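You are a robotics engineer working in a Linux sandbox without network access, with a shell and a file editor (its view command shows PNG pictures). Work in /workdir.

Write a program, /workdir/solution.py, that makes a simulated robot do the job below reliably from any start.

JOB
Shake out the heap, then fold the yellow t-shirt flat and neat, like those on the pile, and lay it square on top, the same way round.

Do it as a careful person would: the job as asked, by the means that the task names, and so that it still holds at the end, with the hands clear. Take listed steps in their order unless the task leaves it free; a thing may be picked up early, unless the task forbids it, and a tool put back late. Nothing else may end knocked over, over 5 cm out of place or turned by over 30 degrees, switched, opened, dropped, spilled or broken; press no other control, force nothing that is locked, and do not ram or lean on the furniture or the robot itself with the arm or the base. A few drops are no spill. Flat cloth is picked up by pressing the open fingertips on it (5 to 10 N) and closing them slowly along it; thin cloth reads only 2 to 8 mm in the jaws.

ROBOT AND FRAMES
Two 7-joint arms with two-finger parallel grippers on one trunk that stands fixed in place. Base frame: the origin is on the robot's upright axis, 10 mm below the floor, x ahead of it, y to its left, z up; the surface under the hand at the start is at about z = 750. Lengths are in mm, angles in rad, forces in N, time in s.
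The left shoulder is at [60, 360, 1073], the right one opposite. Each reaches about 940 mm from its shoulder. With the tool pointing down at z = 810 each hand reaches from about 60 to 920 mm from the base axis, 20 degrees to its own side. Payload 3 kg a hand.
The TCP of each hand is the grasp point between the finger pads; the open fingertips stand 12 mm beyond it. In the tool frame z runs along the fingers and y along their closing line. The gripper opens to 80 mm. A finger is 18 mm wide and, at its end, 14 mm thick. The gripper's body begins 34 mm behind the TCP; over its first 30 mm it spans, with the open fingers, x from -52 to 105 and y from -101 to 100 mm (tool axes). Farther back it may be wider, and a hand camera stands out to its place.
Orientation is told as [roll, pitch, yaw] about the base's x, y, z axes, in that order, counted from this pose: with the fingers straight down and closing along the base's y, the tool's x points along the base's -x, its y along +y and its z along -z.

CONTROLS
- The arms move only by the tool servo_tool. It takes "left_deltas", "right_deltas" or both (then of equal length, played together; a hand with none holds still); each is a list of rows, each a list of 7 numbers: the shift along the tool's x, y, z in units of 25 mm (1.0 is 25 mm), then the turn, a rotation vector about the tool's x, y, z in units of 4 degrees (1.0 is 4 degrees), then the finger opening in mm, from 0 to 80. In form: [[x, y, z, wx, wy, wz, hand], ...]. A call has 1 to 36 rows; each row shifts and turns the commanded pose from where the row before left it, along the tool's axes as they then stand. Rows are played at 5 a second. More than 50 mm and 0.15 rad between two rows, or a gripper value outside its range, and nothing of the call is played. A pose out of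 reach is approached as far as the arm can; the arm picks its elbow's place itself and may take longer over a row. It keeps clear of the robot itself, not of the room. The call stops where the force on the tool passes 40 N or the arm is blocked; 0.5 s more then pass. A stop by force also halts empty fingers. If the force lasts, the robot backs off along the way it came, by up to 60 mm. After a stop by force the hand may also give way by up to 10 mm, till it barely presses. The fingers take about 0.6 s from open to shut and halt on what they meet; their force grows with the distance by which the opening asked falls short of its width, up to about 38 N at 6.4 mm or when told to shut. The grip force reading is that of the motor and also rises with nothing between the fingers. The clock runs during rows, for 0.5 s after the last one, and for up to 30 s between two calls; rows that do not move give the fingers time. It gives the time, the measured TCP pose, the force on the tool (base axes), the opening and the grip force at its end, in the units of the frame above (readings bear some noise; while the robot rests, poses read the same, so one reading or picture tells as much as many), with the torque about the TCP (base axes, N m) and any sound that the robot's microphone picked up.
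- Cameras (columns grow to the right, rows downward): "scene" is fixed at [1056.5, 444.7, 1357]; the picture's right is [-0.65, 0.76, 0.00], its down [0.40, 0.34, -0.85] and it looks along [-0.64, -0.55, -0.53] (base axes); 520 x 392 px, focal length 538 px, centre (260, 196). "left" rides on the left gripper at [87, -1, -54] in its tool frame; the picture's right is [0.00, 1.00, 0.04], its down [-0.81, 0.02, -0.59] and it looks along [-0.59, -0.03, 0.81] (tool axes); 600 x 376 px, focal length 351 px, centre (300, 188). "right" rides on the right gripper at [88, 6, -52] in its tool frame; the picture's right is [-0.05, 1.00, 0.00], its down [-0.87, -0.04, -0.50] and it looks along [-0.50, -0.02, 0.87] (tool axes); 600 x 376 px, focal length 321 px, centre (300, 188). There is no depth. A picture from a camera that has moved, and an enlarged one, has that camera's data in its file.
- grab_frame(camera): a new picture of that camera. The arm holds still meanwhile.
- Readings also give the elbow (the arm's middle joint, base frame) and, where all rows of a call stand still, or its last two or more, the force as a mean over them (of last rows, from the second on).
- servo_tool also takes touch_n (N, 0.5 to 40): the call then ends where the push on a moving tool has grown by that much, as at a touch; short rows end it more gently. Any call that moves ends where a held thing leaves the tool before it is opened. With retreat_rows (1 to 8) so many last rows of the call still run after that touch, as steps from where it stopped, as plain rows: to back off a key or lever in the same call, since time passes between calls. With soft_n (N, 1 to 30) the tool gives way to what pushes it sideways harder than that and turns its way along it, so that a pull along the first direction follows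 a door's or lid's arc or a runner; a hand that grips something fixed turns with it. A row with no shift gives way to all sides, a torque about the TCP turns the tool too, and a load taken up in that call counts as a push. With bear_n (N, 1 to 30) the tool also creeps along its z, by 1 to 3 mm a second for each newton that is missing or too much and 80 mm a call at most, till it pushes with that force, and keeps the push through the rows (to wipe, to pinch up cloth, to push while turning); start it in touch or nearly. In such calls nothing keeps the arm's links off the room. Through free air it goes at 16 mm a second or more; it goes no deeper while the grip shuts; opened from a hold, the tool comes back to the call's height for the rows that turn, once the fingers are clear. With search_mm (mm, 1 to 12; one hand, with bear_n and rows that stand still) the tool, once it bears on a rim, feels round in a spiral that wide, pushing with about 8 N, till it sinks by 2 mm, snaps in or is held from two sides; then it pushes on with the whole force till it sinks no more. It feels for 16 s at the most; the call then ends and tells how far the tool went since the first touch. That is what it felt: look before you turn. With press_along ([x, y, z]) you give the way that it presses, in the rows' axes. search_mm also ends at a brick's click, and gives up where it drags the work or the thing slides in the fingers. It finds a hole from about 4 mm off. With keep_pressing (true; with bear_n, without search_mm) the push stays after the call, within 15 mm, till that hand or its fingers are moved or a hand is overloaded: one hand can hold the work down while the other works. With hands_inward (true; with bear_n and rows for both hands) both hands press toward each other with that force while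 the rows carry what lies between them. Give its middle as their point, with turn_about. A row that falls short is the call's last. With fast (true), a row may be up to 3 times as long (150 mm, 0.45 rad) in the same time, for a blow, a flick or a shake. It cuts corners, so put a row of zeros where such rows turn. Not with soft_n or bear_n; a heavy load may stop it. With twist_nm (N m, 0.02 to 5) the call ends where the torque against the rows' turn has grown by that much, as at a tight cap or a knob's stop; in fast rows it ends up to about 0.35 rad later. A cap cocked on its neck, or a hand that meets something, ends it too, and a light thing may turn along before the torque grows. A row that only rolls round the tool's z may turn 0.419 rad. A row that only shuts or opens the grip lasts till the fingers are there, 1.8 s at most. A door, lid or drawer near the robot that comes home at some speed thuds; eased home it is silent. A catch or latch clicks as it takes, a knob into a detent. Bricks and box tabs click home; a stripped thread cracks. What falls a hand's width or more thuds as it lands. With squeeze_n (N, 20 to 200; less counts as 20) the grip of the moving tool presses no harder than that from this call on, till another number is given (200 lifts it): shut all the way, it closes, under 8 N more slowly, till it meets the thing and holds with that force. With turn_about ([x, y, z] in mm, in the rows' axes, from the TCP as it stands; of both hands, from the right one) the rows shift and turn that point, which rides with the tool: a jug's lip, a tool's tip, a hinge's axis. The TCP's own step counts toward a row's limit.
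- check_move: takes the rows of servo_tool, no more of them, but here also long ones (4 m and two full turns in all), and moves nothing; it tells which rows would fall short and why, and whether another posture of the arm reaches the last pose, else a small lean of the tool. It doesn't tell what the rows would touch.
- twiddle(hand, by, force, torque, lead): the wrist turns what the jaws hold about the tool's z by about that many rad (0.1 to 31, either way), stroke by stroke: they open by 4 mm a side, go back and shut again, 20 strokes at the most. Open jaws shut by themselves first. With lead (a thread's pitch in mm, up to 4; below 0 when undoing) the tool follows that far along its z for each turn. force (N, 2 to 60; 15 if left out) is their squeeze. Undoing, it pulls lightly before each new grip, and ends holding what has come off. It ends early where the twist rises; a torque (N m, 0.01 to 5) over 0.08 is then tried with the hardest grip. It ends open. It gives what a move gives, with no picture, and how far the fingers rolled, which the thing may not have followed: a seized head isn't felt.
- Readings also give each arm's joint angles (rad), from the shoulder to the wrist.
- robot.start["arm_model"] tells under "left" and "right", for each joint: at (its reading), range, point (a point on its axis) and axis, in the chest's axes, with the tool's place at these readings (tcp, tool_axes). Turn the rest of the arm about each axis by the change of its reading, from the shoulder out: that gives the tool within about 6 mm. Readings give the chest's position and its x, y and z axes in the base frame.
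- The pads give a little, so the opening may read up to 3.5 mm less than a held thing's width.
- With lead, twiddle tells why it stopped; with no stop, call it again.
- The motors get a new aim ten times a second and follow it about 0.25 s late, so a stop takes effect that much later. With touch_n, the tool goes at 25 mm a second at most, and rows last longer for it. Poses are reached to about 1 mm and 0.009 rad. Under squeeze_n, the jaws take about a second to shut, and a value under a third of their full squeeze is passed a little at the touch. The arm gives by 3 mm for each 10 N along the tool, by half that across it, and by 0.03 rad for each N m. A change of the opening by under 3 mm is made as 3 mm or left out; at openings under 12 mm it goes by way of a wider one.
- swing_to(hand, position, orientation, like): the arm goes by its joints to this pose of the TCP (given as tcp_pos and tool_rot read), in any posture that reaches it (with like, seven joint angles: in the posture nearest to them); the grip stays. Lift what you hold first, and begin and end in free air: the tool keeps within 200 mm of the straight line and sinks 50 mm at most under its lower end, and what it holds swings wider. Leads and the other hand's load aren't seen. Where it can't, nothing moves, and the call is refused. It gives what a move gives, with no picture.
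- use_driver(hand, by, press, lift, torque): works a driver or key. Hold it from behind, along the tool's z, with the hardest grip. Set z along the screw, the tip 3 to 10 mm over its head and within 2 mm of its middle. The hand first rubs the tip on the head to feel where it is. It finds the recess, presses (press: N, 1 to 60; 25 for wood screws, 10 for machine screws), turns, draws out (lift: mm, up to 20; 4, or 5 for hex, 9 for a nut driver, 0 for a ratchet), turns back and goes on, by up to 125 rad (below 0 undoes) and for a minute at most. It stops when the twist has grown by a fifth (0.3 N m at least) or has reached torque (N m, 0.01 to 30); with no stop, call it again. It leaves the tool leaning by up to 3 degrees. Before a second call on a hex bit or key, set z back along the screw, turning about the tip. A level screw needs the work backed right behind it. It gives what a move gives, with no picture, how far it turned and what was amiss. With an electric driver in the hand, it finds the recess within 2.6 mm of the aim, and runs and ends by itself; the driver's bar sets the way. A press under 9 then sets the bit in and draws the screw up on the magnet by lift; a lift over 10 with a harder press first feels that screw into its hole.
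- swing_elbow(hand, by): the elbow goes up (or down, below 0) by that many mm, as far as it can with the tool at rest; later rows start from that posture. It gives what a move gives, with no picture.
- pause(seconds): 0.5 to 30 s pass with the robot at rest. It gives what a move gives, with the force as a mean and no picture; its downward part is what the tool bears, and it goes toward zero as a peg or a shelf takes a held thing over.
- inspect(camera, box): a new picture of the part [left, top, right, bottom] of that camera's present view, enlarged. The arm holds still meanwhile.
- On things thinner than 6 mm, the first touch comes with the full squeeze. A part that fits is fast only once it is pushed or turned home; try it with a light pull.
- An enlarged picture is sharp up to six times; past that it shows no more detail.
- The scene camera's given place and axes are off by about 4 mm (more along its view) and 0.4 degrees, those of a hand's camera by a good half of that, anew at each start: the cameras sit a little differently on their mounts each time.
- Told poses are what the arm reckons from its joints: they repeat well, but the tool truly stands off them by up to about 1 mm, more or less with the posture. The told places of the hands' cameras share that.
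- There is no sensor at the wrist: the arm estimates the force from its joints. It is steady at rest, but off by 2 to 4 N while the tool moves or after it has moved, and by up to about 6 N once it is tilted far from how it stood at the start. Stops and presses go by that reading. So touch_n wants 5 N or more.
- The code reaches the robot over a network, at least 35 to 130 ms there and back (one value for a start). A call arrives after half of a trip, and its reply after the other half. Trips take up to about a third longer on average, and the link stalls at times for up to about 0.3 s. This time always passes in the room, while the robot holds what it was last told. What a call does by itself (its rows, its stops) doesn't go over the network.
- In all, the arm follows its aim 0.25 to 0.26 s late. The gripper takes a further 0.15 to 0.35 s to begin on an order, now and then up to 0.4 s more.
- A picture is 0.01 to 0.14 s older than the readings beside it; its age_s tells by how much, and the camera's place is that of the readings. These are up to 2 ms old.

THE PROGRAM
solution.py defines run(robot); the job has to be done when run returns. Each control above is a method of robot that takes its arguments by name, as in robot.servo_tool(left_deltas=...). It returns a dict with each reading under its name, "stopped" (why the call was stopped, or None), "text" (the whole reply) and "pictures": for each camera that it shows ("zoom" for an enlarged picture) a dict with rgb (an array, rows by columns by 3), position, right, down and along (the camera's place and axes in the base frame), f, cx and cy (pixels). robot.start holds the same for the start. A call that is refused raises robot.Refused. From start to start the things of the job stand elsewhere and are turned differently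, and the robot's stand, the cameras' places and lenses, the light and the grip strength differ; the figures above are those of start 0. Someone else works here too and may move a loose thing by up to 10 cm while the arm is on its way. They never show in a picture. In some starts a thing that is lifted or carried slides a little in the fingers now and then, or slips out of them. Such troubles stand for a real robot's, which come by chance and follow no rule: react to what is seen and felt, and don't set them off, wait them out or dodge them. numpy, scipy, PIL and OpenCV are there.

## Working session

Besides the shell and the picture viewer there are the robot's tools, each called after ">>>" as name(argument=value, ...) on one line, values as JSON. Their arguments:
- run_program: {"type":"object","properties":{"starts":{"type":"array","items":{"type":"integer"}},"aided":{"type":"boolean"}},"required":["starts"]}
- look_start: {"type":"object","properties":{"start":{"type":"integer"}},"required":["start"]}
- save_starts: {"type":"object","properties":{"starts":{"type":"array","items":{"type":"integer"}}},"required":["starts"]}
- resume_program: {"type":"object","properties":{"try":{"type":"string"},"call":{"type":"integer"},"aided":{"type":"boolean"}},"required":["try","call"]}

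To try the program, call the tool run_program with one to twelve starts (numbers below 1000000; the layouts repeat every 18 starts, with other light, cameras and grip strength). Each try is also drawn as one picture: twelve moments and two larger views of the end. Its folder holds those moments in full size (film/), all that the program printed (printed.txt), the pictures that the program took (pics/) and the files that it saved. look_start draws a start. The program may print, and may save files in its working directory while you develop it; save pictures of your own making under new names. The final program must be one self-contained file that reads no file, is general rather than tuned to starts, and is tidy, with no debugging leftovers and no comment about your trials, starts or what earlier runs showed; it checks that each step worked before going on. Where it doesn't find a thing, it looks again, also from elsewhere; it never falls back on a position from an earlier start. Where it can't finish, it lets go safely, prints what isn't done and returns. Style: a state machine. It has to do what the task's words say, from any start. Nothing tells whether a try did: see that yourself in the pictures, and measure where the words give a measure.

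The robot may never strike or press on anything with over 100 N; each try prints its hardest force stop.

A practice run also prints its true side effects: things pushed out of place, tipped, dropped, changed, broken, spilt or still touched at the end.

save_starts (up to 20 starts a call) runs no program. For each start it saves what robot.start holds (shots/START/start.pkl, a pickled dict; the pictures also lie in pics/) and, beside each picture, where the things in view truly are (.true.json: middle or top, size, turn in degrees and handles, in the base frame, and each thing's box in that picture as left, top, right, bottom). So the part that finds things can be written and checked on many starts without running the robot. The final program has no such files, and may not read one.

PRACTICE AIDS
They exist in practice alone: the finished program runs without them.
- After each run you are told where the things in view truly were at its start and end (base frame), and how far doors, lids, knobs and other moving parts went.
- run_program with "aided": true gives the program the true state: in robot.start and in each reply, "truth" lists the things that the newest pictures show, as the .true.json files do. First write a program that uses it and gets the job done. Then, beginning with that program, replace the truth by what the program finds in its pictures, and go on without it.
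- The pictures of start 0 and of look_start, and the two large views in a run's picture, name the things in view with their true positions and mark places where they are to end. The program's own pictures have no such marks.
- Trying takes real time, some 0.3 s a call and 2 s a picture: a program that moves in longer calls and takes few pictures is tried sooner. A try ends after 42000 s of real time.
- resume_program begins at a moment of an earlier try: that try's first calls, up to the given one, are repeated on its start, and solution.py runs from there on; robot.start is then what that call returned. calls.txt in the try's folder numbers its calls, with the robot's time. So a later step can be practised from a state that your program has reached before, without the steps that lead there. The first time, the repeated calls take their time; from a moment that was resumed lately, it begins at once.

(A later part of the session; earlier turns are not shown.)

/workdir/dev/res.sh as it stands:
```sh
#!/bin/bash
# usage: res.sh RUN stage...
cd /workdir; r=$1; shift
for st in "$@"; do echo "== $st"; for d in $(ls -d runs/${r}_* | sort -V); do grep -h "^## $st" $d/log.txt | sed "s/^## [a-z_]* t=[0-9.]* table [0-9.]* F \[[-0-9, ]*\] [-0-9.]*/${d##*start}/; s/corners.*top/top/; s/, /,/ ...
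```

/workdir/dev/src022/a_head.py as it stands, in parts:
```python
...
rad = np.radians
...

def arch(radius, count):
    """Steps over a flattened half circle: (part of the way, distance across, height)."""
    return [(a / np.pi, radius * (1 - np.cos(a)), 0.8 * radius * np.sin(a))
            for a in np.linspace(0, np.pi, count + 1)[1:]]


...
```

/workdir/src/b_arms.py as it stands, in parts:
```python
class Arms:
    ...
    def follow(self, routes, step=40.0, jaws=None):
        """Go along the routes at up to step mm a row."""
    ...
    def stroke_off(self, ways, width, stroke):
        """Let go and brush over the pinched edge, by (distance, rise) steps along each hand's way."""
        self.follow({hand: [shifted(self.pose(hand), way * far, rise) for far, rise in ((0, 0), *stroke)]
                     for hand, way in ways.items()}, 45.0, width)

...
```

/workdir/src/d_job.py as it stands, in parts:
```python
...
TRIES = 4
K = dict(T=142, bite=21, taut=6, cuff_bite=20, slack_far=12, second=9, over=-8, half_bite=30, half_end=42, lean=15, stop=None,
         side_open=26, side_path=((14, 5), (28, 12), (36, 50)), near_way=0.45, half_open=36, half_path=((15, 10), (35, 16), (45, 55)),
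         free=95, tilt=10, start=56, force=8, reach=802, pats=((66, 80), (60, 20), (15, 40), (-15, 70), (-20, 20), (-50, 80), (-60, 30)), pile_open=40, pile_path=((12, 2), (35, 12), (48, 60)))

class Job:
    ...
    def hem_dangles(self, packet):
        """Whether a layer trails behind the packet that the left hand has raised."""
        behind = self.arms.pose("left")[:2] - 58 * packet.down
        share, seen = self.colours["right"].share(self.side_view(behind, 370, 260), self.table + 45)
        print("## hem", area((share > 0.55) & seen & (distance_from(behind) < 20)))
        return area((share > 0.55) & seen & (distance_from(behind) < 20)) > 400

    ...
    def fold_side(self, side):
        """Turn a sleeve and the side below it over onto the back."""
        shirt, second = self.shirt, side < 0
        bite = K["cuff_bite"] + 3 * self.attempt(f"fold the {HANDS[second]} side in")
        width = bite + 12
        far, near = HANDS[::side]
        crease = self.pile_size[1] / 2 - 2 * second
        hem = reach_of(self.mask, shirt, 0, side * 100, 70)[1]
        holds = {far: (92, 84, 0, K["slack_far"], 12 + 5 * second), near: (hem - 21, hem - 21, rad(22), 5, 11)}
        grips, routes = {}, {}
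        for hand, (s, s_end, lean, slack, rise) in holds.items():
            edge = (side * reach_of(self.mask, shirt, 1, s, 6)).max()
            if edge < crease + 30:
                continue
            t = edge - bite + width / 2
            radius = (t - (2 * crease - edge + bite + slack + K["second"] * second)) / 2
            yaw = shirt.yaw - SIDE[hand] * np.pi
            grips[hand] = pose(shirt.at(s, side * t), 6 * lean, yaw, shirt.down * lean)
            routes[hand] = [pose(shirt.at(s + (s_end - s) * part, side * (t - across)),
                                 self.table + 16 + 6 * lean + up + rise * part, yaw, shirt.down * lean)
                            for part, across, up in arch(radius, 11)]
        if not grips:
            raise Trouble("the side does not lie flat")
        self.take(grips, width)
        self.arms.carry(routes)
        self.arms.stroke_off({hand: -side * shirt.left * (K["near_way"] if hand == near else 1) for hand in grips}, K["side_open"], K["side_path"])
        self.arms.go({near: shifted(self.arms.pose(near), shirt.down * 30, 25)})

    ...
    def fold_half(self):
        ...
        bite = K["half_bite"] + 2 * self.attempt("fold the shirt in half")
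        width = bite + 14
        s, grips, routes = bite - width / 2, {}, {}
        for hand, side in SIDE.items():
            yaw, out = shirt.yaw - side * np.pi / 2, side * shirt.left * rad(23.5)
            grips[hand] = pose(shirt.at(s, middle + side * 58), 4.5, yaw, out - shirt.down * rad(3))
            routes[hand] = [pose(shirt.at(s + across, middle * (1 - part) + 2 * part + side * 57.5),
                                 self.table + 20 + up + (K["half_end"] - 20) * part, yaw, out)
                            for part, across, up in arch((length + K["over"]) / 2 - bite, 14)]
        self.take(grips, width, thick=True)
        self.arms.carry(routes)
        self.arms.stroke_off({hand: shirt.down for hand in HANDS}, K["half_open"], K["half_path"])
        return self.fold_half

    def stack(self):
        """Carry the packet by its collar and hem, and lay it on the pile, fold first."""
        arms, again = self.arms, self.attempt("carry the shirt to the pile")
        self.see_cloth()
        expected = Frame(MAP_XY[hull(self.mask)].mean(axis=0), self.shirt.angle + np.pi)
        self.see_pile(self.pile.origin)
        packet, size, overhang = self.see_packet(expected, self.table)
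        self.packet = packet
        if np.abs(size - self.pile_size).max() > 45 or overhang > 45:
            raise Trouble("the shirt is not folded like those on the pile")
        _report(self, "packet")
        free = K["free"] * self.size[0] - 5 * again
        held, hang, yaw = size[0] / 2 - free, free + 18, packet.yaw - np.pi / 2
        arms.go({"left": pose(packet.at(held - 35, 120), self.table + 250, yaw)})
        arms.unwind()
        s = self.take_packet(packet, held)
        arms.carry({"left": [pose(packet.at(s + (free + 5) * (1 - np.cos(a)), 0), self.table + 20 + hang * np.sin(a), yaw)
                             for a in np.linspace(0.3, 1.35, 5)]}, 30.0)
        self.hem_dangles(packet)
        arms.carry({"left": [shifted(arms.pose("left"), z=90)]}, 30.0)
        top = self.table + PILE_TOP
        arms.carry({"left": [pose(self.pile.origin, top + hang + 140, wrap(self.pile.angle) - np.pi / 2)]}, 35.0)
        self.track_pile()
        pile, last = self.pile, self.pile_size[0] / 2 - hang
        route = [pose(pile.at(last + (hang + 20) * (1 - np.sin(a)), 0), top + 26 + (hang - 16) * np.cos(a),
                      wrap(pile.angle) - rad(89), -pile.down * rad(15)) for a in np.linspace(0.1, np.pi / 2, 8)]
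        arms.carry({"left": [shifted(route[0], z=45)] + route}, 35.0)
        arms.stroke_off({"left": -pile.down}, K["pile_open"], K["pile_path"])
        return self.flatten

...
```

>>> run_program(starts=[3,4,8,9,10,17,1,101,6,7,11,2], aided=true)

```text
start 3: the program ran to its end; ended at 221 s after 127 calls; force stops 0; side effects: none; picture: runs/023_start3/film.png
truly, at the start (base frame, mm): yellow t-shirt middle [556.0, 27.0, 734.0], its own corners (two of the hem, then the upper outer ends) [[769.0, -51.0, 734.0], [692.0, 207.0, 736.0], [413.0, 203.0, 735.0], [531.0, -198.0, 735.0]], the middle of its top edge [402.0, -19.0, 733.0], 100% lying open; linen board middle [503.0, 395.0, 736.0], turned 119.0 degrees
truly, at the end (base frame, mm): yellow t-shirt middle [527.0, 410.0, 782.0], its own corners (two of the hem, then the upper outer ends) [[473.0, 361.0, 778.0], [528.0, 434.0, 770.0], [516.0, 370.0, 789.0], [491.0, 422.0, 784.0]], the middle of its top edge [448.0, 377.0, 785.0], 29% lying open; folded blue t-shirt middle [505.0, 402.0, 764.0]; folded green t-shirt middle [504.0, 394.0, 748.0]; linen board middle [503.0, 395.0, 736.0], turned 119.0 degrees
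wall 2556

start 4: the program ran to its end; ended at 201 s after 128 calls; force stops 0; side effects: none; picture: runs/023_start4/film.png
truly, at the start (base frame, mm): yellow t-shirt middle [632.0, 6.0, 739.0], its own corners (two of the hem, then the upper outer ends) [[850.0, -57.0, 739.0], [756.0, 196.0, 741.0], [477.0, 172.0, 740.0], [622.0, -220.0, 740.0]], the middle of its top edge [481.0, -49.0, 738.0], 100% lying open; folded blue t-shirt middle [488.0, 354.0, 773.0]; folded green t-shirt middle [485.0, 346.0, 754.0]; linen board middle [485.0, 347.0, 741.0], turned 108.0 degrees
truly, at the end (base frame, mm): yellow t-shirt middle [507.0, 359.0, 788.0], its own corners (two of the hem, then the upper outer ends) [[455.0, 308.0, 781.0], [444.0, 375.0, 789.0], [469.0, 325.0, 793.0], [520.0, 297.0, 779.0]], the middle of its top edge [441.0, 331.0, 782.0], 27% lying open; folded blue t-shirt middle [489.0, 354.0, 769.0]; folded green t-shirt middle [485.0, 346.0, 753.0]; linen board middle [485.0, 347.0, 741.0], turned 108.0 degrees
TROUBLE fold_half the shirt seems to have moved
wall 2455

start 8: the program ran to its end; ended at 194 s after 120 calls; force stops 0; side effects: none; picture: runs/023_start8/film.png
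truly, at the start (base frame, mm): yellow t-shirt middle [662.0, 51.0, 750.0], its own corners (two of the hem, then the upper outer ends) [[864.0, -52.0, 749.0], [820.0, 213.0, 752.0], [543.0, 241.0, 755.0], [611.0, -170.0, 751.0]], the middle of its top edge [504.0, 24.0, 749.0], 100% lying open; folded blue t-shirt middle [582.0, 400.0, 784.0]; folded green t-shirt middle [583.0, 391.0, 765.0]; linen board middle [582.0, 392.0, 751.0], turned 134.0 degrees
truly, at the end (base frame, mm): yellow t-shirt middle [592.0, 407.0, 795.0], its own corners (two of the hem, then the upper outer ends) [[561.0, 330.0, 797.0], [505.0, 387.0, 796.0], [610.0, 367.0, 804.0], [635.0, 388.0, 792.0]], the middle of its top edge [534.0, 361.0, 791.0], 27% lying open; folded blue t-shirt middle [582.0, 400.0, 777.0]; folded green t-shirt middle [583.0, 391.0, 762.0]; linen board middle [582.0, 392.0, 751.0], turned 134.0 degrees
wall 2516

start 9: the program ran to its end; ended at 187 s after 120 calls; force stops 0; side effects: none; picture: runs/023_start9/film.png
truly, at the start (base frame, mm): yellow t-shirt middle [660.0, 36.0, 737.0], its own corners (two of the hem, then the upper outer ends) [[841.0, -101.0, 737.0], [844.0, 168.0, 739.0], [575.0, 246.0, 738.0], [570.0, -172.0, 738.0]], the middle of its top edge [499.0, 38.0, 737.0], 100% lying open; folded blue t-shirt middle [565.0, 433.0, 772.0]; folded green t-shirt middle [564.0, 424.0, 752.0]; linen board middle [563.0, 425.0, 739.0], turned 126.0 degrees
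truly, at the end (base frame, mm): yellow t-shirt middle [573.0, 431.0, 783.0], its own corners (two of the hem, then the upper outer ends) [[542.0, 370.0, 781.0], [502.0, 433.0, 780.0], [555.0, 394.0, 792.0], [541.0, 426.0, 787.0]], the middle of its top edge [508.0, 372.0, 782.0], 29% lying open; folded blue t-shirt middle [565.0, 433.0, 765.0]; folded green t-shirt middle [564.0, 425.0, 750.0]; linen board middle [563.0, 425.0, 739.0], turned 126.0 degrees
wall 2380

start 10: the program ran to its end; ended at 205 s after 127 calls; force stops 0; side effects: none; picture: runs/023_start10/film.png
truly, at the start (base frame, mm): yellow t-shirt middle [596.0, 22.0, 738.0], its own corners (two of the hem, then the upper outer ends) [[774.0, -118.0, 737.0], [782.0, 151.0, 740.0], [515.0, 234.0, 738.0], [502.0, -184.0, 739.0]], the middle of its top edge [435.0, 27.0, 737.0], 100% lying open; folded blue t-shirt middle [632.0, 469.0, 772.0]; folded green t-shirt middle [625.0, 465.0, 753.0]; linen board middle [625.0, 466.0, 739.0], turned 64.0 degrees
truly, at the end (base frame, mm): yellow t-shirt middle [651.0, 463.0, 782.0], its own corners (two of the hem, then the upper outer ends) [[567.0, 472.0, 783.0], [600.0, 530.0, 784.0], [623.0, 448.0, 780.0], [689.0, 442.0, 778.0]], the middle of its top edge [574.0, 487.0, 786.0], 27% lying open; folded blue t-shirt middle [633.0, 469.0, 765.0]; folded green t-shirt middle [625.0, 465.0, 751.0]; linen board middle [625.0, 466.0, 739.0], turned 64.0 degrees
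wall 2362

start 17: the program ran to its end; ended at 194 s after 120 calls; force stops 0; side effects: none; picture: runs/023_start17/film.png
truly, at the start (base frame, mm): yellow t-shirt middle [485.0, 33.0, 741.0], its own corners (two of the hem, then the upper outer ends) [[665.0, -104.0, 741.0], [669.0, 165.0, 743.0], [400.0, 244.0, 742.0], [394.0, -174.0, 742.0]], the middle of its top edge [324.0, 36.0, 740.0], 100% lying open; folded blue t-shirt middle [500.0, 427.0, 775.0]; folded green t-shirt middle [501.0, 418.0, 756.0]; linen board middle [500.0, 419.0, 743.0], turned 136.0 degrees
truly, at the end (base frame, mm): yellow t-shirt middle [507.0, 431.0, 790.0], its own corners (two of the hem, then the upper outer ends) [[468.0, 369.0, 792.0], [425.0, 418.0, 785.0], [502.0, 372.0, 792.0], [538.0, 416.0, 785.0]], the middle of its top edge [454.0, 364.0, 786.0], 29% lying open; folded blue t-shirt middle [500.0, 427.0, 771.0]; folded green t-shirt middle [501.0, 419.0, 755.0]; linen board middle [500.0, 419.0, 743.0], turned 136.0 degrees
wall 2451

start 1: the program ran to its end; ended at 190 s after 119 calls; force stops 0; side effects: none; picture: runs/023_start1/film.png
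truly, at the start (base frame, mm): yellow t-shirt middle [677.0, 28.0, 736.0], its own corners (two of the hem, then the upper outer ends) [[817.0, -150.0, 736.0], [888.0, 110.0, 738.0], [647.0, 253.0, 737.0], [537.0, -151.0, 737.0]], the middle of its top edge [522.0, 70.0, 735.0], 100% lying open; folded blue t-shirt middle [748.0, 481.0, 770.0]; folded green t-shirt middle [740.0, 477.0, 751.0]; linen board middle [741.0, 478.0, 738.0], turned 64.0 degrees
truly, at the end (base frame, mm): yellow t-shirt middle [747.0, 479.0, 784.0], its own corners (two of the hem, then the upper outer ends) [[684.0, 489.0, 782.0], [716.0, 534.0, 782.0], [697.0, 476.0, 792.0], [741.0, 490.0, 783.0]], the middle of its top edge [676.0, 506.0, 779.0], 30% lying open; folded blue t-shirt middle [748.0, 481.0, 765.0]; folded green t-shirt middle [740.0, 477.0, 750.0]; linen board middle [741.0, 478.0, 738.0], turned 64.0 degrees
wall 2328

start 101: the program ran to its end; ended at 201 s after 126 calls; force stops 0; side effects: none; picture: runs/023_start101/film.png
truly, at the start (base frame, mm): yellow t-shirt middle [512.0, -13.0, 745.0], its own corners (two of the hem, then the upper outer ends) [[683.0, -161.0, 745.0], [704.0, 107.0, 748.0], [441.0, 202.0, 746.0], [408.0, -214.0, 746.0]], the middle of its top edge [352.0, 0.0, 745.0], 100% lying open; folded blue t-shirt middle [501.0, 416.0, 780.0]; folded green t-shirt middle [494.0, 411.0, 761.0]; linen board middle [495.0, 412.0, 747.0], turned 80.0 degrees
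truly, at the end (base frame, mm): yellow t-shirt middle [512.0, 411.0, 795.0], its own corners (two of the hem, then the upper outer ends) [[433.0, 396.0, 794.0], [462.0, 457.0, 786.0], [493.0, 413.0, 791.0], [490.0, 395.0, 790.0]], the middle of its top edge [424.0, 433.0, 791.0], 28% lying open; folded blue t-shirt middle [501.0, 416.0, 776.0]; folded green t-shirt middle [494.0, 411.0, 760.0]; linen board middle [495.0, 412.0, 747.0], turned 80.0 degrees
wall 2378

start 6: the program ran to its end; ended at 203 s after 120 calls; force stops 0; side effects: none; picture: runs/023_start6/film.png
truly, at the start (base frame, mm): yellow t-shirt middle [688.0, 3.0, 752.0], its own corners (two of the hem, then the upper outer ends) [[861.0, -142.0, 752.0], [877.0, 126.0, 755.0], [612.0, 217.0, 753.0], [588.0, -201.0, 753.0]], the middle of its top edge [527.0, 12.0, 752.0], 100% lying open; folded blue t-shirt middle [646.0, 403.0, 787.0]; folded green t-shirt middle [638.0, 400.0, 767.0]; linen board middle [639.0, 401.0, 754.0], turned 58.0 degrees
truly, at the end (base frame, mm): yellow t-shirt middle [654.0, 394.0, 800.0], its own corners (two of the hem, then the upper outer ends) [[578.0, 418.0, 801.0], [612.0, 462.0, 801.0], [609.0, 369.0, 802.0], [653.0, 447.0, 798.0]], the middle of its top edge [585.0, 443.0, 796.0], 27% lying open; folded blue t-shirt middle [647.0, 403.0, 782.0]; folded green t-shirt middle [638.0, 400.0, 766.0]; linen board middle [639.0, 401.0, 754.0], turned 58.0 degrees
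wall 2461

start 7: the program ran to its end; ended at 206 s after 120 calls; force stops 0; side effects: none; picture: runs/023_start7/film.png
truly, at the start (base frame, mm): yellow t-shirt middle [651.0, 13.0, 746.0], its own corners (two of the hem, then the upper outer ends) [[833.0, -122.0, 745.0], [833.0, 147.0, 748.0], [563.0, 222.0, 746.0], [563.0, -196.0, 746.0]], the middle of its top edge [490.0, 13.0, 745.0], 100% lying open; folded blue t-shirt middle [673.0, 436.0, 780.0]; folded green t-shirt middle [665.0, 436.0, 761.0]; linen board middle [666.0, 436.0, 747.0], turned 44.0 degrees
truly, at the end (base frame, mm): yellow t-shirt middle [678.0, 425.0, 791.0], its own corners (two of the hem, then the upper outer ends) [[611.0, 465.0, 790.0], [658.0, 499.0, 789.0], [646.0, 431.0, 791.0], [650.0, 438.0, 786.0]], the middle of its top edge [623.0, 485.0, 784.0], 30% lying open; folded blue t-shirt middle [674.0, 436.0, 773.0]; folded green t-shirt middle [665.0, 436.0, 759.0]; linen board middle [666.0, 436.0, 747.0], turned 44.0 degrees
wall 2581

start 11: the program ran to its end; ended at 189 s after 120 calls; force stops 0; side effects: none; picture: runs/023_start11/film.png
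truly, at the start (base frame, mm): yellow t-shirt middle [512.0, -13.0, 745.0], its own corners (two of the hem, then the upper outer ends) [[683.0, -162.0, 745.0], [704.0, 107.0, 748.0], [441.0, 202.0, 746.0], [408.0, -215.0, 746.0]], the middle of its top edge [352.0, 0.0, 745.0], 100% lying open; folded blue t-shirt middle [501.0, 416.0, 780.0]; folded green t-shirt middle [494.0, 411.0, 761.0]; linen board middle [495.0, 412.0, 747.0], turned 80.0 degrees
truly, at the end (base frame, mm): yellow t-shirt middle [512.0, 413.0, 794.0], its own corners (two of the hem, then the upper outer ends) [[426.0, 398.0, 797.0], [443.0, 467.0, 795.0], [476.0, 385.0, 796.0], [498.0, 452.0, 791.0]], the middle of its top edge [430.0, 424.0, 796.0], 28% lying open; folded blue t-shirt middle [501.0, 416.0, 775.0]; folded green t-shirt middle [494.0, 411.0, 759.0]; linen board middle [495.0, 412.0, 747.0], turned 80.0 degrees
wall 2375

start 2: the program ran to its end; ended at 214 s after 132 calls; force stops 0; side effects: none; picture: runs/023_start2/film.png
truly, at the start (base frame, mm): yellow t-shirt middle [678.0, 6.0, 750.0], its own corners (two of the hem, then the upper outer ends) [[892.0, -68.0, 750.0], [811.0, 189.0, 752.0], [531.0, 179.0, 751.0], [657.0, -219.0, 751.0]], the middle of its top edge [524.0, -42.0, 749.0], 100% lying open; folded blue t-shirt middle [619.0, 399.0, 784.0]; folded green t-shirt middle [619.0, 390.0, 765.0]; linen board middle [619.0, 391.0, 752.0], turned 132.0 degrees
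truly, at the end (base frame, mm): yellow t-shirt middle [627.0, 411.0, 798.0], its own corners (two of the hem, then the upper outer ends) [[584.0, 328.0, 800.0], [527.0, 407.0, 797.0], [609.0, 370.0, 793.0], [690.0, 419.0, 791.0]], the middle of its top edge [568.0, 351.0, 797.0], 30% lying open; folded blue t-shirt middle [619.0, 400.0, 778.0]; folded green t-shirt middle [619.0, 391.0, 763.0]; linen board middle [619.0, 391.0, 752.0], turned 132.0 degrees
TROUBLE fold_right the left hand fell short by 39 mm
wall 2458
```

```bash
cd /workdir && mkdir -p dev/src023 && cp src/*.py dev/src023/; dev/res.sh 023 check && for d in $(ls -d runs/023_* | sort -V); do echo "${d##*start}: $(grep -hE '^## hem|^## over|^Done|^Not done' $d/log.txt | cut -c1-62 | tr '\n' ' ') $(grep -hE "take_packet/press" $d/log.txt | sed 's/.*\] Fz/Fz/; s/ q.*//')"; done;  W=2000 python3 dev/tops.py 023 240 stack:left:1 check:left:-1; grep -B2 -A3 "TROUBLE fold_right" runs/023_start2/log.txt | cut -c1-330
```

```text
== check
1 rect -7,-4 -0.9 size 174,162 over 2 | neck -75,-10,44 own -60,-22,47 -51,32,47 -43,-28,57 -9,3,48 top 66
2 rect 5,3 -0.6 size 167,173 over 8 | neck -68,-1,49 own -72,-29,52 -60,68,49 -25,-15,45 68,-34,43 top 80
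3 rect 7,0 -9.0 size 179,145 over 7 | neck -60,7,53 own -47,-19,46 37,17,38 -5,-33,57 -1,25,52 top 69
4 rect 11,1 -3.1 size 168,149 over 8 | neck -50,-9,45 own -44,-35,44 -34,32,52 -25,-24,56 15,-66,42 top 74
6 rect 2,-2 -3.6 size 165,147 over 4 | neck -72,4,47 own -65,-21,52 -59,34,52 -13,-46,53 -16,43,49 top 70
7 rect 3,-1 -4.2 size 169,159 over 5 | neck -69,1,41 own -63,-22,47 -54,35,46 -14,-21,48 -16,-13,43 top 66
8 rect 3,-2 0.9 size 156,152 over 4 | neck -61,7,44 own -64,-34,50 -64,46,49 -3,-42,57 30,-44,45 top 66
9 rect -3,-2 -0.3 size 175,156 over 6 | neck -84,-13,47 own -58,-35,46 -52,40,45 -33,-23,57 -25,11,52 top 68
10 rect 9,2 1.2 size 155,149 over 4 | neck -60,-10,50 own -60,-26,47 -54,40,48 1,-24,44 64,-2,42 top 64
11 rect 5,-1 0.3 size 164,153 over 4 | neck -72,-4,53 own -71,-30,54 -67,41,52 -20,-34,53 -10,36,48 top 74
17 rect 0,-3 2.3 size 171,164 over 4 | neck -76,-8,47 own -62,-15,53 -56,50,46 -37,-38,53 20,-34,46 top 74
101 rect 3,-3 -0.3 size 170,147 over 5 | neck -79,6,48 own -64,-29,51 -46,36,43 -8,-2,48 -8,-20,47 top 70
1: ## over table 62 80 ## hem 0.0 Done: the shirt measures 174 x 162 mm and lies within 10 mm of  Fz10 o9.7 g23
2: ## over table 82 80 ## hem 0.0 Done: the shirt measures 167 x 173 mm and lies within 10 mm of  Fz8 o6.7 g20
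3: ## over table 179 80 ## hem 1062.0 Done: the shirt measures 179 x 145 mm and lies within 22 mm of  Fz9 o7.6 g11
4: ## over table 99 80 ## hem 857.25 Done: the shirt measures 168 x 149 mm and lies within 16 mm of  Fz8 o6.5 g22
6: ## over table 74 80 ## hem 0.0 Done: the shirt measures 165 x 147 mm and lies within 12 mm of  Fz8 o7.6 g23
7: ## over table 65 80 ## hem 0.0 Done: the shirt measures 169 x 159 mm and lies within 9 mm of   Fz8 o7.6 g10
8: ## over table 100 74 ## hem 0.0 Done: the shirt measures 156 x 152 mm and lies within 10 mm of  Fz8 o7.4 g20
9: ## over table 96 64 ## hem 0.0 Done: the shirt measures 175 x 156 mm and lies within 6 mm of   Fz9 o8.7 g22
10: ## over table 191 72 ## hem 0.0 Done: the shirt measures 155 x 149 mm and lies within 17 mm of  Fz8 o6.4 g23
11: ## over table 242 72 ## hem 0.0 Done: the shirt measures 164 x 153 mm and lies within 7 mm of   Fz10 o7.3 g26
17: ## over table 224 74 ## hem 0.0 Done: the shirt measures 171 x 164 mm and lies within 10 mm of  Fz8 o7.7 g19
101: ## over table 251 76 ## hem 0.0 Done: the shirt measures 170 x 147 mm and lies within 9 mm of   Fz8 o6.8 g18
[52] fold_right/fold_side/stroke_off  t=77.2 r53 | l [485, -18, 823] Fz-2 o25.9 g0 q1.3,0.5,-0.5,2.3,-0.3,0.2,-1.9 | r [702, 89, 826] Fz0 o25.8 g0 q0.8,1.1,-0.3,1.0,0.3,1.1,-2.7 
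[53] fold_right/fold_side  t=77.9 r1 | l [485, -18, 823] Fz-1 o25.9 g0 q1.3,0.5,-0.5,2.3,-0.3,0.2,-1.9 NOTE left hand out of reach, approached as far as the arm can: row 1 (row 1: the arm would meet the other arm; short by 39.0 mm and 0.0 rad)
!! TROUBLE fold_right the left hand fell short by 39 mm
[54] put_back/stroke_off  t=79.8 r1 | l [484, -18, 831] Fz-1 o49.9 g0 q1.3,0.5,-0.5,2.3,-0.3,0.2,-1.9 | r [701, 85, 855] Fz0 o49.8 g0 q0.8,1.1,-0.3,1.0,0.2,1.1,-2.7 NOTE left hand out of reach, approached as far as the arm can: row 2 (row 2: the arm would meet the other arm; short by 23.0 mm and 0.0 rad)
[55] put_back/stroke_off  t=81.8 r2 | l [484, -7, 901] Fz-1 o49.9 g0 q1.7,0.4,-0.9,2.4,0.0,0.3,-2.2 | r [701, 75, 926] Fz-1 o49.8 g0 q0.7,0.9,-0.3,1.0,0.2,1.2,-2.7 
[56] fold_right/see_cloth/survey/part  t=84.0 r2 | l [484, 220, 919] Fz-1 o49.9 g0 q2.4,0.2,-2.0,2.8,0.0,0.1,-2.6 | r [700, -217, 928] Fz0 o49.8 g0 q0.6,0.5,-0.4,1.8,0.2,0.9,-3.2 
```

View /workdir/pics/sheet.png

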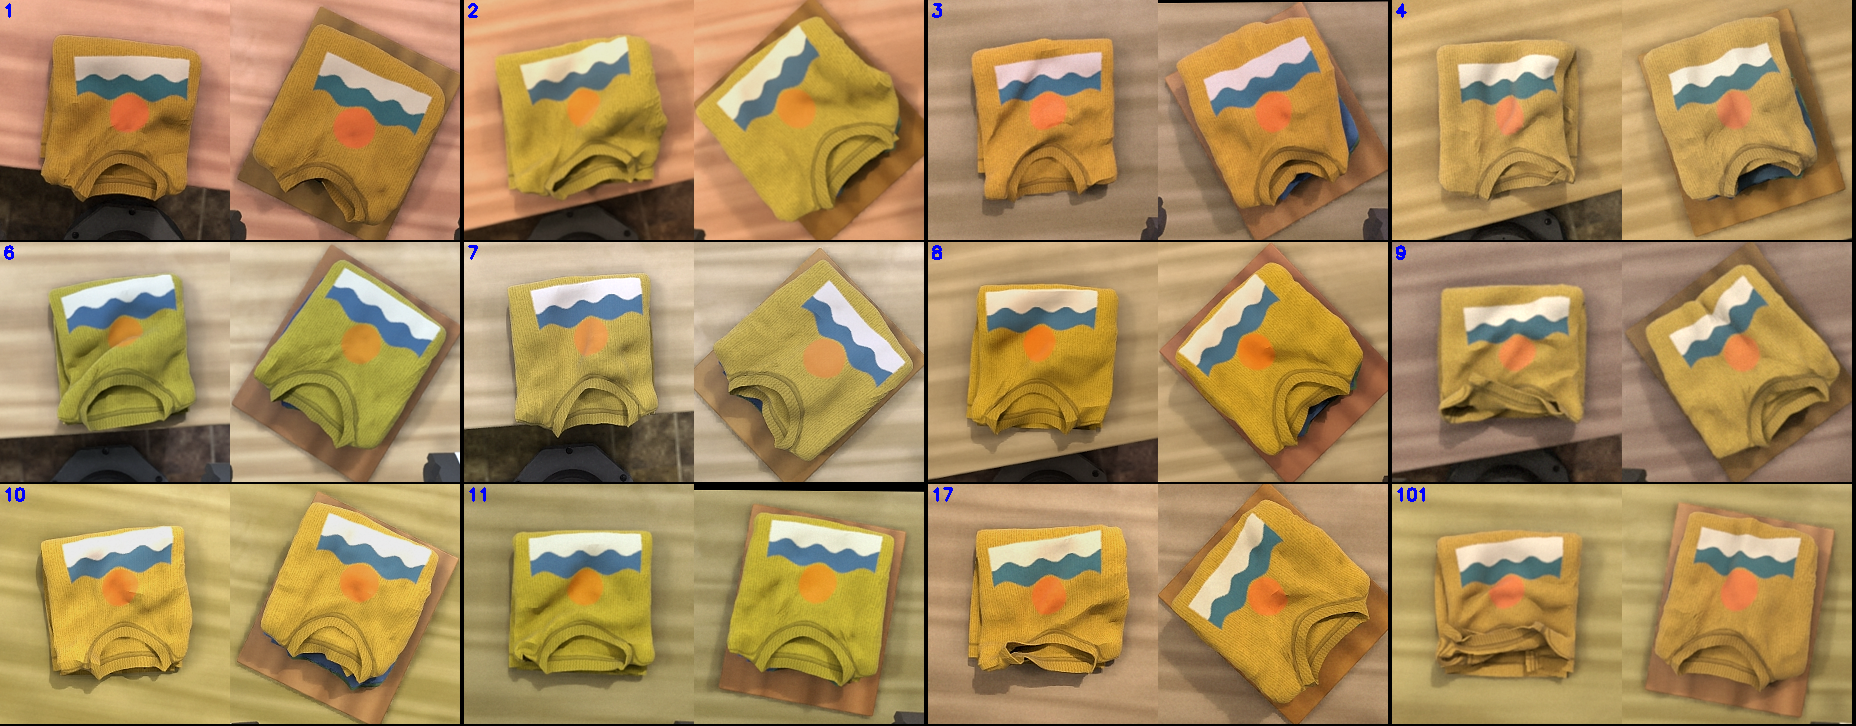

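```bash
cd /workdir && dev/res.sh 023 packet; grep -h "## confirm" runs/023_start4/log.txt; grep -h "## pile" runs/02[123]_*/log.txt | sed 's/## pile//; s/[ ]\+/ /g; s/\.//g' | tr '\n' ';' | cut -c1-1800; echo; grep -h "## stray" runs/023_*/log.txt | cut -d' ' -f3 | tr '\n' ' '
```

```text
== packet
1 rect 0,0 0.0 size 173,163 over 6 | neck -83,-14,11 own -55,-25,11 -49,31,8 -34,-24,19 -5,-2,4 top 39
2 rect 0,0 0.0 size 164,174 over 6 | neck -69,-3,21 own -70,-29,19 -62,47,11 -27,-19,7 64,-30,12 top 55
3 rect 0,0 0.0 size 170,154 over 4 | neck -82,4,1 own -58,-22,9 -53,33,8 -4,-28,13 -15,22,11 top 35
4 rect 0,0 0.0 size 163,151 over 6 | neck -74,-15,16 own -56,-33,8 -48,28,8 -33,-24,8 -2,-68,11 top 44
6 rect 0,0 0.0 size 159,149 over 3 | neck -77,2,26 own -68,-24,11 -66,26,13 -11,-39,16 -25,37,13 top 48
7 rect 0,0 0.0 size 170,157 over 3 | neck -75,-8,8 own -65,-29,10 -62,28,12 -13,-19,15 -22,-13,7 top 37
8 rect 0,0 0.0 size 159,157 over 4 | neck -72,12,7 own -68,-32,18 -64,46,15 -6,-36,22 30,-48,10 top 40
9 rect 0,0 0.0 size 149,161 over 2 | neck -42,-14,42 own -69,-34,10 -65,44,9 -45,-19,10 -40,15,7 top 54
10 rect 0,0 0.0 size 154,158 over 1 | neck -71,-9,12 own -70,-33,16 -65,34,9 -7,-30,12 54,-12,11 top 38
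11 rect 0,0 0.0 size 155,155 over 2 | neck -73,-4,27 own -70,-29,19 -69,33,16 -23,-32,15 -18,34,9 top 41
17 rect 0,0 0.0 size 158,169 over 5 | neck -73,0,33 own -65,-17,14 -61,45,10 -38,-31,15 17,-29,8 top 56
101 rect 0,0 0.0 size 158,155 over 3 | neck -30,13,30 own -73,-33,11 -62,32,15 -17,-1,5 -16,-16,5 top 49
## confirm [(3582, 0.0), (2207, 0.01), (3549, 0.0), (2178, 0.0)]
## confirm [(5068, 0.0), (1488, 0.11), (2748, 0.0), (1473, 0.0)]
## confirm [(4986, 0.0), (1497, 0.06), (2517, 0.0), (1477, 0.0)]
## confirm [(4579, 0.06), (1555, 0.61), (4675, 0.03), (1682, 0.46)]
## confirm [(4715, 0.07), (1450, 0.51), (4673, 0.04), (1561, 0.46)]
## confirm [(1838, 0.02), (2413, 0.04)]
 off [ 2 -2] 40 [5 5]; off [2 5] 40 [1 3]; off [2 6] 40 [2 5]; off [5 7] 40 [2 7]; off [-3 7] 20 [5 4]; off [-1 -2] 30 [-1 -3]; off [-1 4] 30 [8 4]; off [ 4 -2] 20 [4 6]; off [6 4] 40 [5 7]; off [8 6] 40 [7 7]; off [-4 5] 30 [7 6]; off [ 1 10] 20 [8 6]; off [3 3] 40 [0 4]; off [ 2 -3] 40 [4 5]; off [ 1 10] 30 [ 7 13]; off [2 6] 30 [1 6]; off [-2 6] 20 [6 4]; off [-1 -3] 30 [-1 -3]; off [-1 4] 30 [8 5]; off [ 3 -1] 30 [5 6]; off [6 4] 40 [7 7]; off [7 5] 40 [7 7]; off [ 0 10] 20 [9 6]; off [3 6] 40 [2 5]; off [ 2 -3] 40 [4 5]; off [3 6] 40 [2 5]; off [0 1] 40 [4 6]; off [-3 6] 20 [5 4]; off [-2 -4] 30 [-1 -3]; off [-1 5] 30 [8 5]; off [ 3 -2] 30 [5 6]; off [6 4] 30 [5 7]; off [8 6] 30 [6 7]; off [-4 6] 30 [8 6]; off [ 1 10] 20 [9 6];

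1.4 27.9 3.7 41.0 4.0 2.1 1.8 1.7 29.9 4.3 3.4 1.9 2.0 3.7 2.3 
```

```bash
cd /workdir && python3 - <<'E'
p='src/a_head.py';s=open(p).read()
s=s.replace('''def arch(radius, count):
    """Steps over a flattened half circle: (part of the way, distance across, height)."""
    return [(a / np.pi, radius * (1 - np.cos(a)), 0.8 * radius * np.sin(a))''','''def arch(radius, height, count):
    """Steps over half an ellipse: (part of the way, distance across, height)."""
    return [(a / np.pi, radius * (1 - np.cos(a)), height * np.sin(a))''')
open(p,'w').write(s)
p='src/d_job.py';s=open(p).read()
s=s.replace("arch(radius, 11)","arch(radius, 0.8 * radius, 11)").replace('/ 2 - bite, 14)]','/ 2 - bite, K["height"], 14)]')
s=s.replace("over=-8,","over=-11, height=108,").replace("free=95, tilt=10, start=56,","free=91, tilt=10, start=55,")
s=s.replace('''        self.hem_dangles(packet)
''','''        if self.hem_dangles(packet) and not again:
            arms.follow({"left": arms.trail["left"][::-1]}, 30.0)
            arms.stroke_off({"left": -packet.down}, K["pile_open"], K["pile_path"])
            return self.stack
''').replace("self.pile_size[0] / 2 - hang\n","self.pile_size[0] / 2 - hang - 2\n").replace("rad(89)","rad(88)")
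open(p,'w').write(s)
E
cat > dev/var.py <<'E'
A=dict(height=62);B=dict(height=40)
VARIANTS={"all":dict(),2:A,10:A,4:A,16:A,7:A,3:A, 6:B,8:B,17:B,12:B,0:B,101:B}
E
dev/build.sh; python3 dev/mock2.py 0 2>&1 | tail -9 | cut -c1-200
```

```text
1079 solution.py
## stack t=95.3 table 750.0 F [626, 383] 283.3 
## packet t=103.3 table 750.0 F [516, 0] 360.0 rect [0, 0] 0.0 size [168, 153] over 0 
## confirm [(882, 0.0), (2759, 0.02)]
## over table 168 80
## hem 1253.25
## pile UNSEEN
## stack t=131.3 table 750.0 F [626, 383] 283.4 
## check t=167.1 table 750.0 F [626, 383] 283.4 rect [0, 0] 0.2 size [170, 156] over 0 
wall 2
```

>>> run_program(starts=[2,10,4,16,7,3,6,8,17,12,0,101], aided=true)

```text
start 2: the program ran to its end; ended at 215 s after 132 calls; force stops 0; side effects: none; picture: runs/024_start2/film.png
truly, at the start (base frame, mm): yellow t-shirt middle [678.0, 6.0, 750.0], its own corners (two of the hem, then the upper outer ends) [[892.0, -68.0, 750.0], [811.0, 189.0, 752.0], [531.0, 179.0, 751.0], [657.0, -219.0, 751.0]], the middle of its top edge [524.0, -42.0, 749.0], 100% lying open; folded blue t-shirt middle [619.0, 399.0, 784.0]; folded green t-shirt middle [619.0, 390.0, 765.0]; linen board middle [619.0, 391.0, 752.0], turned 132.0 degrees
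truly, at the end (base frame, mm): yellow t-shirt middle [644.0, 426.0, 796.0], its own corners (two of the hem, then the upper outer ends) [[595.0, 337.0, 803.0], [559.0, 393.0, 804.0], [652.0, 391.0, 801.0], [629.0, 444.0, 789.0]], the middle of its top edge [592.0, 371.0, 804.0], 29% lying open; folded blue t-shirt middle [619.0, 399.0, 779.0]; folded green t-shirt middle [619.0, 390.0, 764.0]; linen board middle [619.0, 391.0, 752.0], turned 132.0 degrees
TROUBLE fold_right the left hand fell short by 37 mm
wall 2140

start 10: the program ran to its end; ended at 191 s after 120 calls; force stops 0; side effects: none; picture: runs/024_start10/film.png
truly, at the start (base frame, mm): yellow t-shirt middle [596.0, 22.0, 738.0], its own corners (two of the hem, then the upper outer ends) [[774.0, -118.0, 737.0], [782.0, 151.0, 740.0], [515.0, 234.0, 738.0], [502.0, -184.0, 739.0]], the middle of its top edge [435.0, 27.0, 737.0], 100% lying open; folded blue t-shirt middle [632.0, 469.0, 772.0]; folded green t-shirt middle [625.0, 465.0, 753.0]; linen board middle [625.0, 466.0, 739.0], turned 64.0 degrees
truly, at the end (base frame, mm): yellow t-shirt middle [638.0, 468.0, 782.0], its own corners (two of the hem, then the upper outer ends) [[560.0, 480.0, 780.0], [587.0, 522.0, 780.0], [602.0, 455.0, 792.0], [630.0, 519.0, 782.0]], the middle of its top edge [570.0, 491.0, 773.0], 27% lying open; folded blue t-shirt middle [633.0, 469.0, 765.0]; folded green t-shirt middle [625.0, 465.0, 750.0]; linen board middle [625.0, 466.0, 739.0], turned 64.0 degrees
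wall 2261

start 4: the program ran to its end; ended at 184 s after 120 calls; force stops 0; side effects: none; picture: runs/024_start4/film.png
truly, at the start (base frame, mm): yellow t-shirt middle [632.0, 6.0, 739.0], its own corners (two of the hem, then the upper outer ends) [[850.0, -57.0, 739.0], [756.0, 196.0, 741.0], [477.0, 172.0, 740.0], [622.0, -220.0, 740.0]], the middle of its top edge [481.0, -49.0, 738.0], 100% lying open; folded blue t-shirt middle [488.0, 354.0, 773.0]; folded green t-shirt middle [485.0, 346.0, 754.0]; linen board middle [485.0, 347.0, 741.0], turned 108.0 degrees
truly, at the end (base frame, mm): yellow t-shirt middle [508.0, 360.0, 787.0], its own corners (two of the hem, then the upper outer ends) [[443.0, 305.0, 791.0], [420.0, 373.0, 789.0], [501.0, 333.0, 788.0], [507.0, 366.0, 788.0]], the middle of its top edge [439.0, 326.0, 782.0], 27% lying open; folded blue t-shirt middle [489.0, 354.0, 769.0]; folded green t-shirt middle [485.0, 346.0, 753.0]; linen board middle [485.0, 347.0, 741.0], turned 108.0 degrees
wall 2217

start 16: the program ran to its end; ended at 210 s after 121 calls; force stops 0; side effects: none; picture: runs/024_start16/film.png
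truly, at the start (base frame, mm): yellow t-shirt middle [564.0, 2.0, 740.0], its own corners (two of the hem, then the upper outer ends) [[765.0, -102.0, 740.0], [722.0, 164.0, 742.0], [444.0, 194.0, 741.0], [511.0, -219.0, 741.0]], the middle of its top edge [405.0, -24.0, 739.0], 100% lying open; folded blue t-shirt middle [530.0, 425.0, 774.0]; folded green t-shirt middle [522.0, 420.0, 755.0]; linen board middle [523.0, 421.0, 742.0], turned 72.0 degrees
truly, at the end (base frame, mm): yellow t-shirt middle [547.0, 422.0, 788.0], its own corners (two of the hem, then the upper outer ends) [[454.0, 414.0, 791.0], [477.0, 477.0, 791.0], [512.0, 396.0, 791.0], [552.0, 459.0, 783.0]], the middle of its top edge [472.0, 435.0, 785.0], 28% lying open; folded blue t-shirt middle [531.0, 425.0, 770.0]; folded green t-shirt middle [523.0, 420.0, 754.0]; linen board middle [523.0, 421.0, 742.0], turned 72.0 degrees
wall 2342

start 7: the program ran to its end; ended at 196 s after 120 calls; force stops 0; side effects: none; picture: runs/024_start7/film.png
truly, at the start (base frame, mm): yellow t-shirt middle [651.0, 13.0, 746.0], its own corners (two of the hem, then the upper outer ends) [[833.0, -122.0, 745.0], [833.0, 147.0, 748.0], [563.0, 222.0, 746.0], [563.0, -196.0, 746.0]], the middle of its top edge [490.0, 13.0, 745.0], 100% lying open; folded blue t-shirt middle [673.0, 436.0, 780.0]; folded green t-shirt middle [665.0, 436.0, 761.0]; linen board middle [666.0, 436.0, 747.0], turned 44.0 degrees
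truly, at the end (base frame, mm): yellow t-shirt middle [674.0, 429.0, 790.0], its own corners (two of the hem, then the upper outer ends) [[607.0, 463.0, 789.0], [657.0, 513.0, 792.0], [624.0, 420.0, 795.0], [688.0, 462.0, 786.0]], the middle of its top edge [612.0, 492.0, 789.0], 29% lying open; linen board middle [666.0, 436.0, 747.0], turned 44.0 degrees
wall 2279

start 3: the program ran to its end; ended at 207 s after 127 calls; force stops 0; side effects: none; picture: runs/024_start3/film.png
truly, at the start (base frame, mm): yellow t-shirt middle [556.0, 27.0, 734.0], its own corners (two of the hem, then the upper outer ends) [[769.0, -51.0, 734.0], [692.0, 207.0, 736.0], [413.0, 203.0, 735.0], [531.0, -198.0, 735.0]], the middle of its top edge [402.0, -19.0, 733.0], 100% lying open; linen board middle [503.0, 395.0, 736.0], turned 119.0 degrees
truly, at the end (base frame, mm): yellow t-shirt middle [520.0, 410.0, 783.0], its own corners (two of the hem, then the upper outer ends) [[461.0, 340.0, 782.0], [442.0, 404.0, 777.0], [519.0, 382.0, 782.0], [566.0, 420.0, 782.0]], the middle of its top edge [451.0, 368.0, 782.0], 27% lying open; folded blue t-shirt middle [505.0, 402.0, 765.0]; folded green t-shirt middle [504.0, 394.0, 748.0]; linen board middle [503.0, 395.0, 736.0], turned 119.0 degrees
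wall 2183

start 6: the program ran to its end; ended at 195 s after 120 calls; force stops 0; side effects: none; picture: runs/024_start6/film.png
truly, at the start (base frame, mm): yellow t-shirt middle [688.0, 3.0, 752.0], its own corners (two of the hem, then the upper outer ends) [[861.0, -142.0, 752.0], [877.0, 126.0, 755.0], [612.0, 217.0, 753.0], [588.0, -201.0, 753.0]], the middle of its top edge [527.0, 12.0, 752.0], 100% lying open; folded blue t-shirt middle [646.0, 403.0, 787.0]; folded green t-shirt middle [638.0, 400.0, 767.0]; linen board middle [639.0, 401.0, 754.0], turned 58.0 degrees
truly, at the end (base frame, mm): yellow t-shirt middle [667.0, 389.0, 798.0], its own corners (two of the hem, then the upper outer ends) [[562.0, 421.0, 804.0], [593.0, 484.0, 809.0], [645.0, 361.0, 804.0], [687.0, 398.0, 790.0]], the middle of its top edge [609.0, 419.0, 810.0], 29% lying open; folded blue t-shirt middle [647.0, 403.0, 780.0]; folded green t-shirt middle [638.0, 400.0, 765.0]; linen board middle [639.0, 401.0, 754.0], turned 58.0 degrees
wall 2122

start 8: the program ran to its end; ended at 190 s after 120 calls; force stops 0; side effects: none; picture: runs/024_start8/film.png
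truly, at the start (base frame, mm): yellow t-shirt middle [662.0, 51.0, 750.0], its own corners (two of the hem, then the upper outer ends) [[864.0, -52.0, 749.0], [820.0, 213.0, 752.0], [543.0, 241.0, 755.0], [611.0, -170.0, 751.0]], the middle of its top edge [504.0, 24.0, 749.0], 100% lying open; folded blue t-shirt middle [582.0, 400.0, 784.0]; folded green t-shirt middle [583.0, 391.0, 765.0]; linen board middle [582.0, 392.0, 751.0], turned 134.0 degrees
truly, at the end (base frame, mm): yellow t-shirt middle [598.0, 412.0, 795.0], its own corners (two of the hem, then the upper outer ends) [[556.0, 330.0, 798.0], [514.0, 366.0, 799.0], [614.0, 392.0, 793.0], [593.0, 423.0, 788.0]], the middle of its top edge [555.0, 385.0, 802.0], 27% lying open; folded blue t-shirt middle [582.0, 400.0, 777.0]; folded green t-shirt middle [583.0, 391.0, 763.0]; linen board middle [582.0, 392.0, 751.0], turned 134.0 degrees
wall 2129

start 17: the program ran to its end; ended at 190 s after 120 calls; force stops 0; side effects: none; picture: runs/024_start17/film.png
truly, at the start (base frame, mm): yellow t-shirt middle [485.0, 33.0, 741.0], its own corners (two of the hem, then the upper outer ends) [[665.0, -104.0, 741.0], [669.0, 165.0, 743.0], [400.0, 244.0, 742.0], [394.0, -174.0, 742.0]], the middle of its top edge [324.0, 36.0, 740.0], 100% lying open; folded blue t-shirt middle [500.0, 427.0, 775.0]; folded green t-shirt middle [501.0, 418.0, 756.0]; linen board middle [500.0, 419.0, 743.0], turned 136.0 degrees
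truly, at the end (base frame, mm): yellow t-shirt middle [506.0, 432.0, 790.0], its own corners (two of the hem, then the upper outer ends) [[454.0, 336.0, 799.0], [414.0, 385.0, 795.0], [522.0, 396.0, 792.0], [492.0, 451.0, 783.0]], the middle of its top edge [463.0, 384.0, 801.0], 28% lying open; folded blue t-shirt middle [499.0, 427.0, 771.0]; folded green t-shirt middle [500.0, 418.0, 755.0]; linen board middle [500.0, 419.0, 743.0], turned 136.0 degrees
wall 2253

start 12: the program ran to its end; ended at 195 s after 120 calls; force stops 0; side effects: none; picture: runs/024_start12/film.png
truly, at the start (base frame, mm): yellow t-shirt middle [576.0, 35.0, 737.0], its own corners (two of the hem, then the upper outer ends) [[758.0, -99.0, 737.0], [758.0, 170.0, 739.0], [488.0, 244.0, 737.0], [489.0, -174.0, 738.0]], the middle of its top edge [415.0, 34.0, 736.0], 100% lying open; folded blue t-shirt middle [579.0, 411.0, 771.0]; folded green t-shirt middle [574.0, 405.0, 752.0]; linen board middle [574.0, 405.0, 738.0], turned 90.0 degrees
truly, at the end (base frame, mm): yellow t-shirt middle [606.0, 411.0, 784.0], its own corners (two of the hem, then the upper outer ends) [[496.0, 368.0, 797.0], [492.0, 439.0, 793.0], [604.0, 376.0, 791.0], [650.0, 417.0, 776.0]], the middle of its top edge [547.0, 415.0, 787.0], 31% lying open; folded blue t-shirt middle [580.0, 411.0, 765.0]; folded green t-shirt middle [574.0, 405.0, 750.0]; linen board middle [574.0, 405.0, 738.0], turned 90.0 degrees
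wall 2033

start 0: the program ran to its end; ended at 201 s after 119 calls; force stops 0; side effects: none; picture: runs/024_start0/film.png
truly, at the start (base frame, mm): yellow t-shirt middle [601.0, 2.0, 752.0], its own corners (two of the hem, then the upper outer ends) [[742.0, -176.0, 752.0], [812.0, 84.0, 754.0], [571.0, 226.0, 753.0], [462.0, -177.0, 753.0]], the middle of its top edge [446.0, 44.0, 752.0], 100% lying open; folded blue t-shirt middle [628.0, 384.0, 787.0]; folded green t-shirt middle [621.0, 388.0, 767.0]; linen board middle [622.0, 388.0, 754.0], turned 13.0 degrees
truly, at the end (base frame, mm): yellow t-shirt middle [634.0, 347.0, 799.0], its own corners (two of the hem, then the upper outer ends) [[586.0, 438.0, 805.0], [634.0, 453.0, 801.0], [591.0, 339.0, 805.0], [656.0, 322.0, 791.0]], the middle of its top edge [614.0, 403.0, 812.0], 29% lying open; folded blue t-shirt middle [629.0, 384.0, 783.0]; folded green t-shirt middle [621.0, 388.0, 766.0]; linen board middle [622.0, 388.0, 754.0], turned 13.0 degrees
wall 2181

start 101: the program ran to its end; ended at 206 s after 127 calls; force stops 0; side effects: none; picture: runs/024_start101/film.png
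truly, at the start (base frame, mm): yellow t-shirt middle [512.0, -13.0, 745.0], its own corners (two of the hem, then the upper outer ends) [[683.0, -161.0, 745.0], [704.0, 107.0, 748.0], [441.0, 202.0, 746.0], [408.0, -214.0, 746.0]], the middle of its top edge [352.0, 0.0, 745.0], 100% lying open; folded blue t-shirt middle [501.0, 416.0, 780.0]; folded green t-shirt middle [494.0, 411.0, 761.0]; linen board middle [495.0, 412.0, 747.0], turned 80.0 degrees
truly, at the end (base frame, mm): yellow t-shirt middle [521.0, 413.0, 794.0], its own corners (two of the hem, then the upper outer ends) [[447.0, 413.0, 789.0], [458.0, 470.0, 795.0], [515.0, 401.0, 796.0], [545.0, 402.0, 789.0]], the middle of its top edge [454.0, 434.0, 793.0], 27% lying open; folded blue t-shirt middle [501.0, 416.0, 776.0]; folded green t-shirt middle [494.0, 411.0, 759.0]; linen board middle [495.0, 412.0, 747.0], turned 80.0 degrees
wall 2208
```

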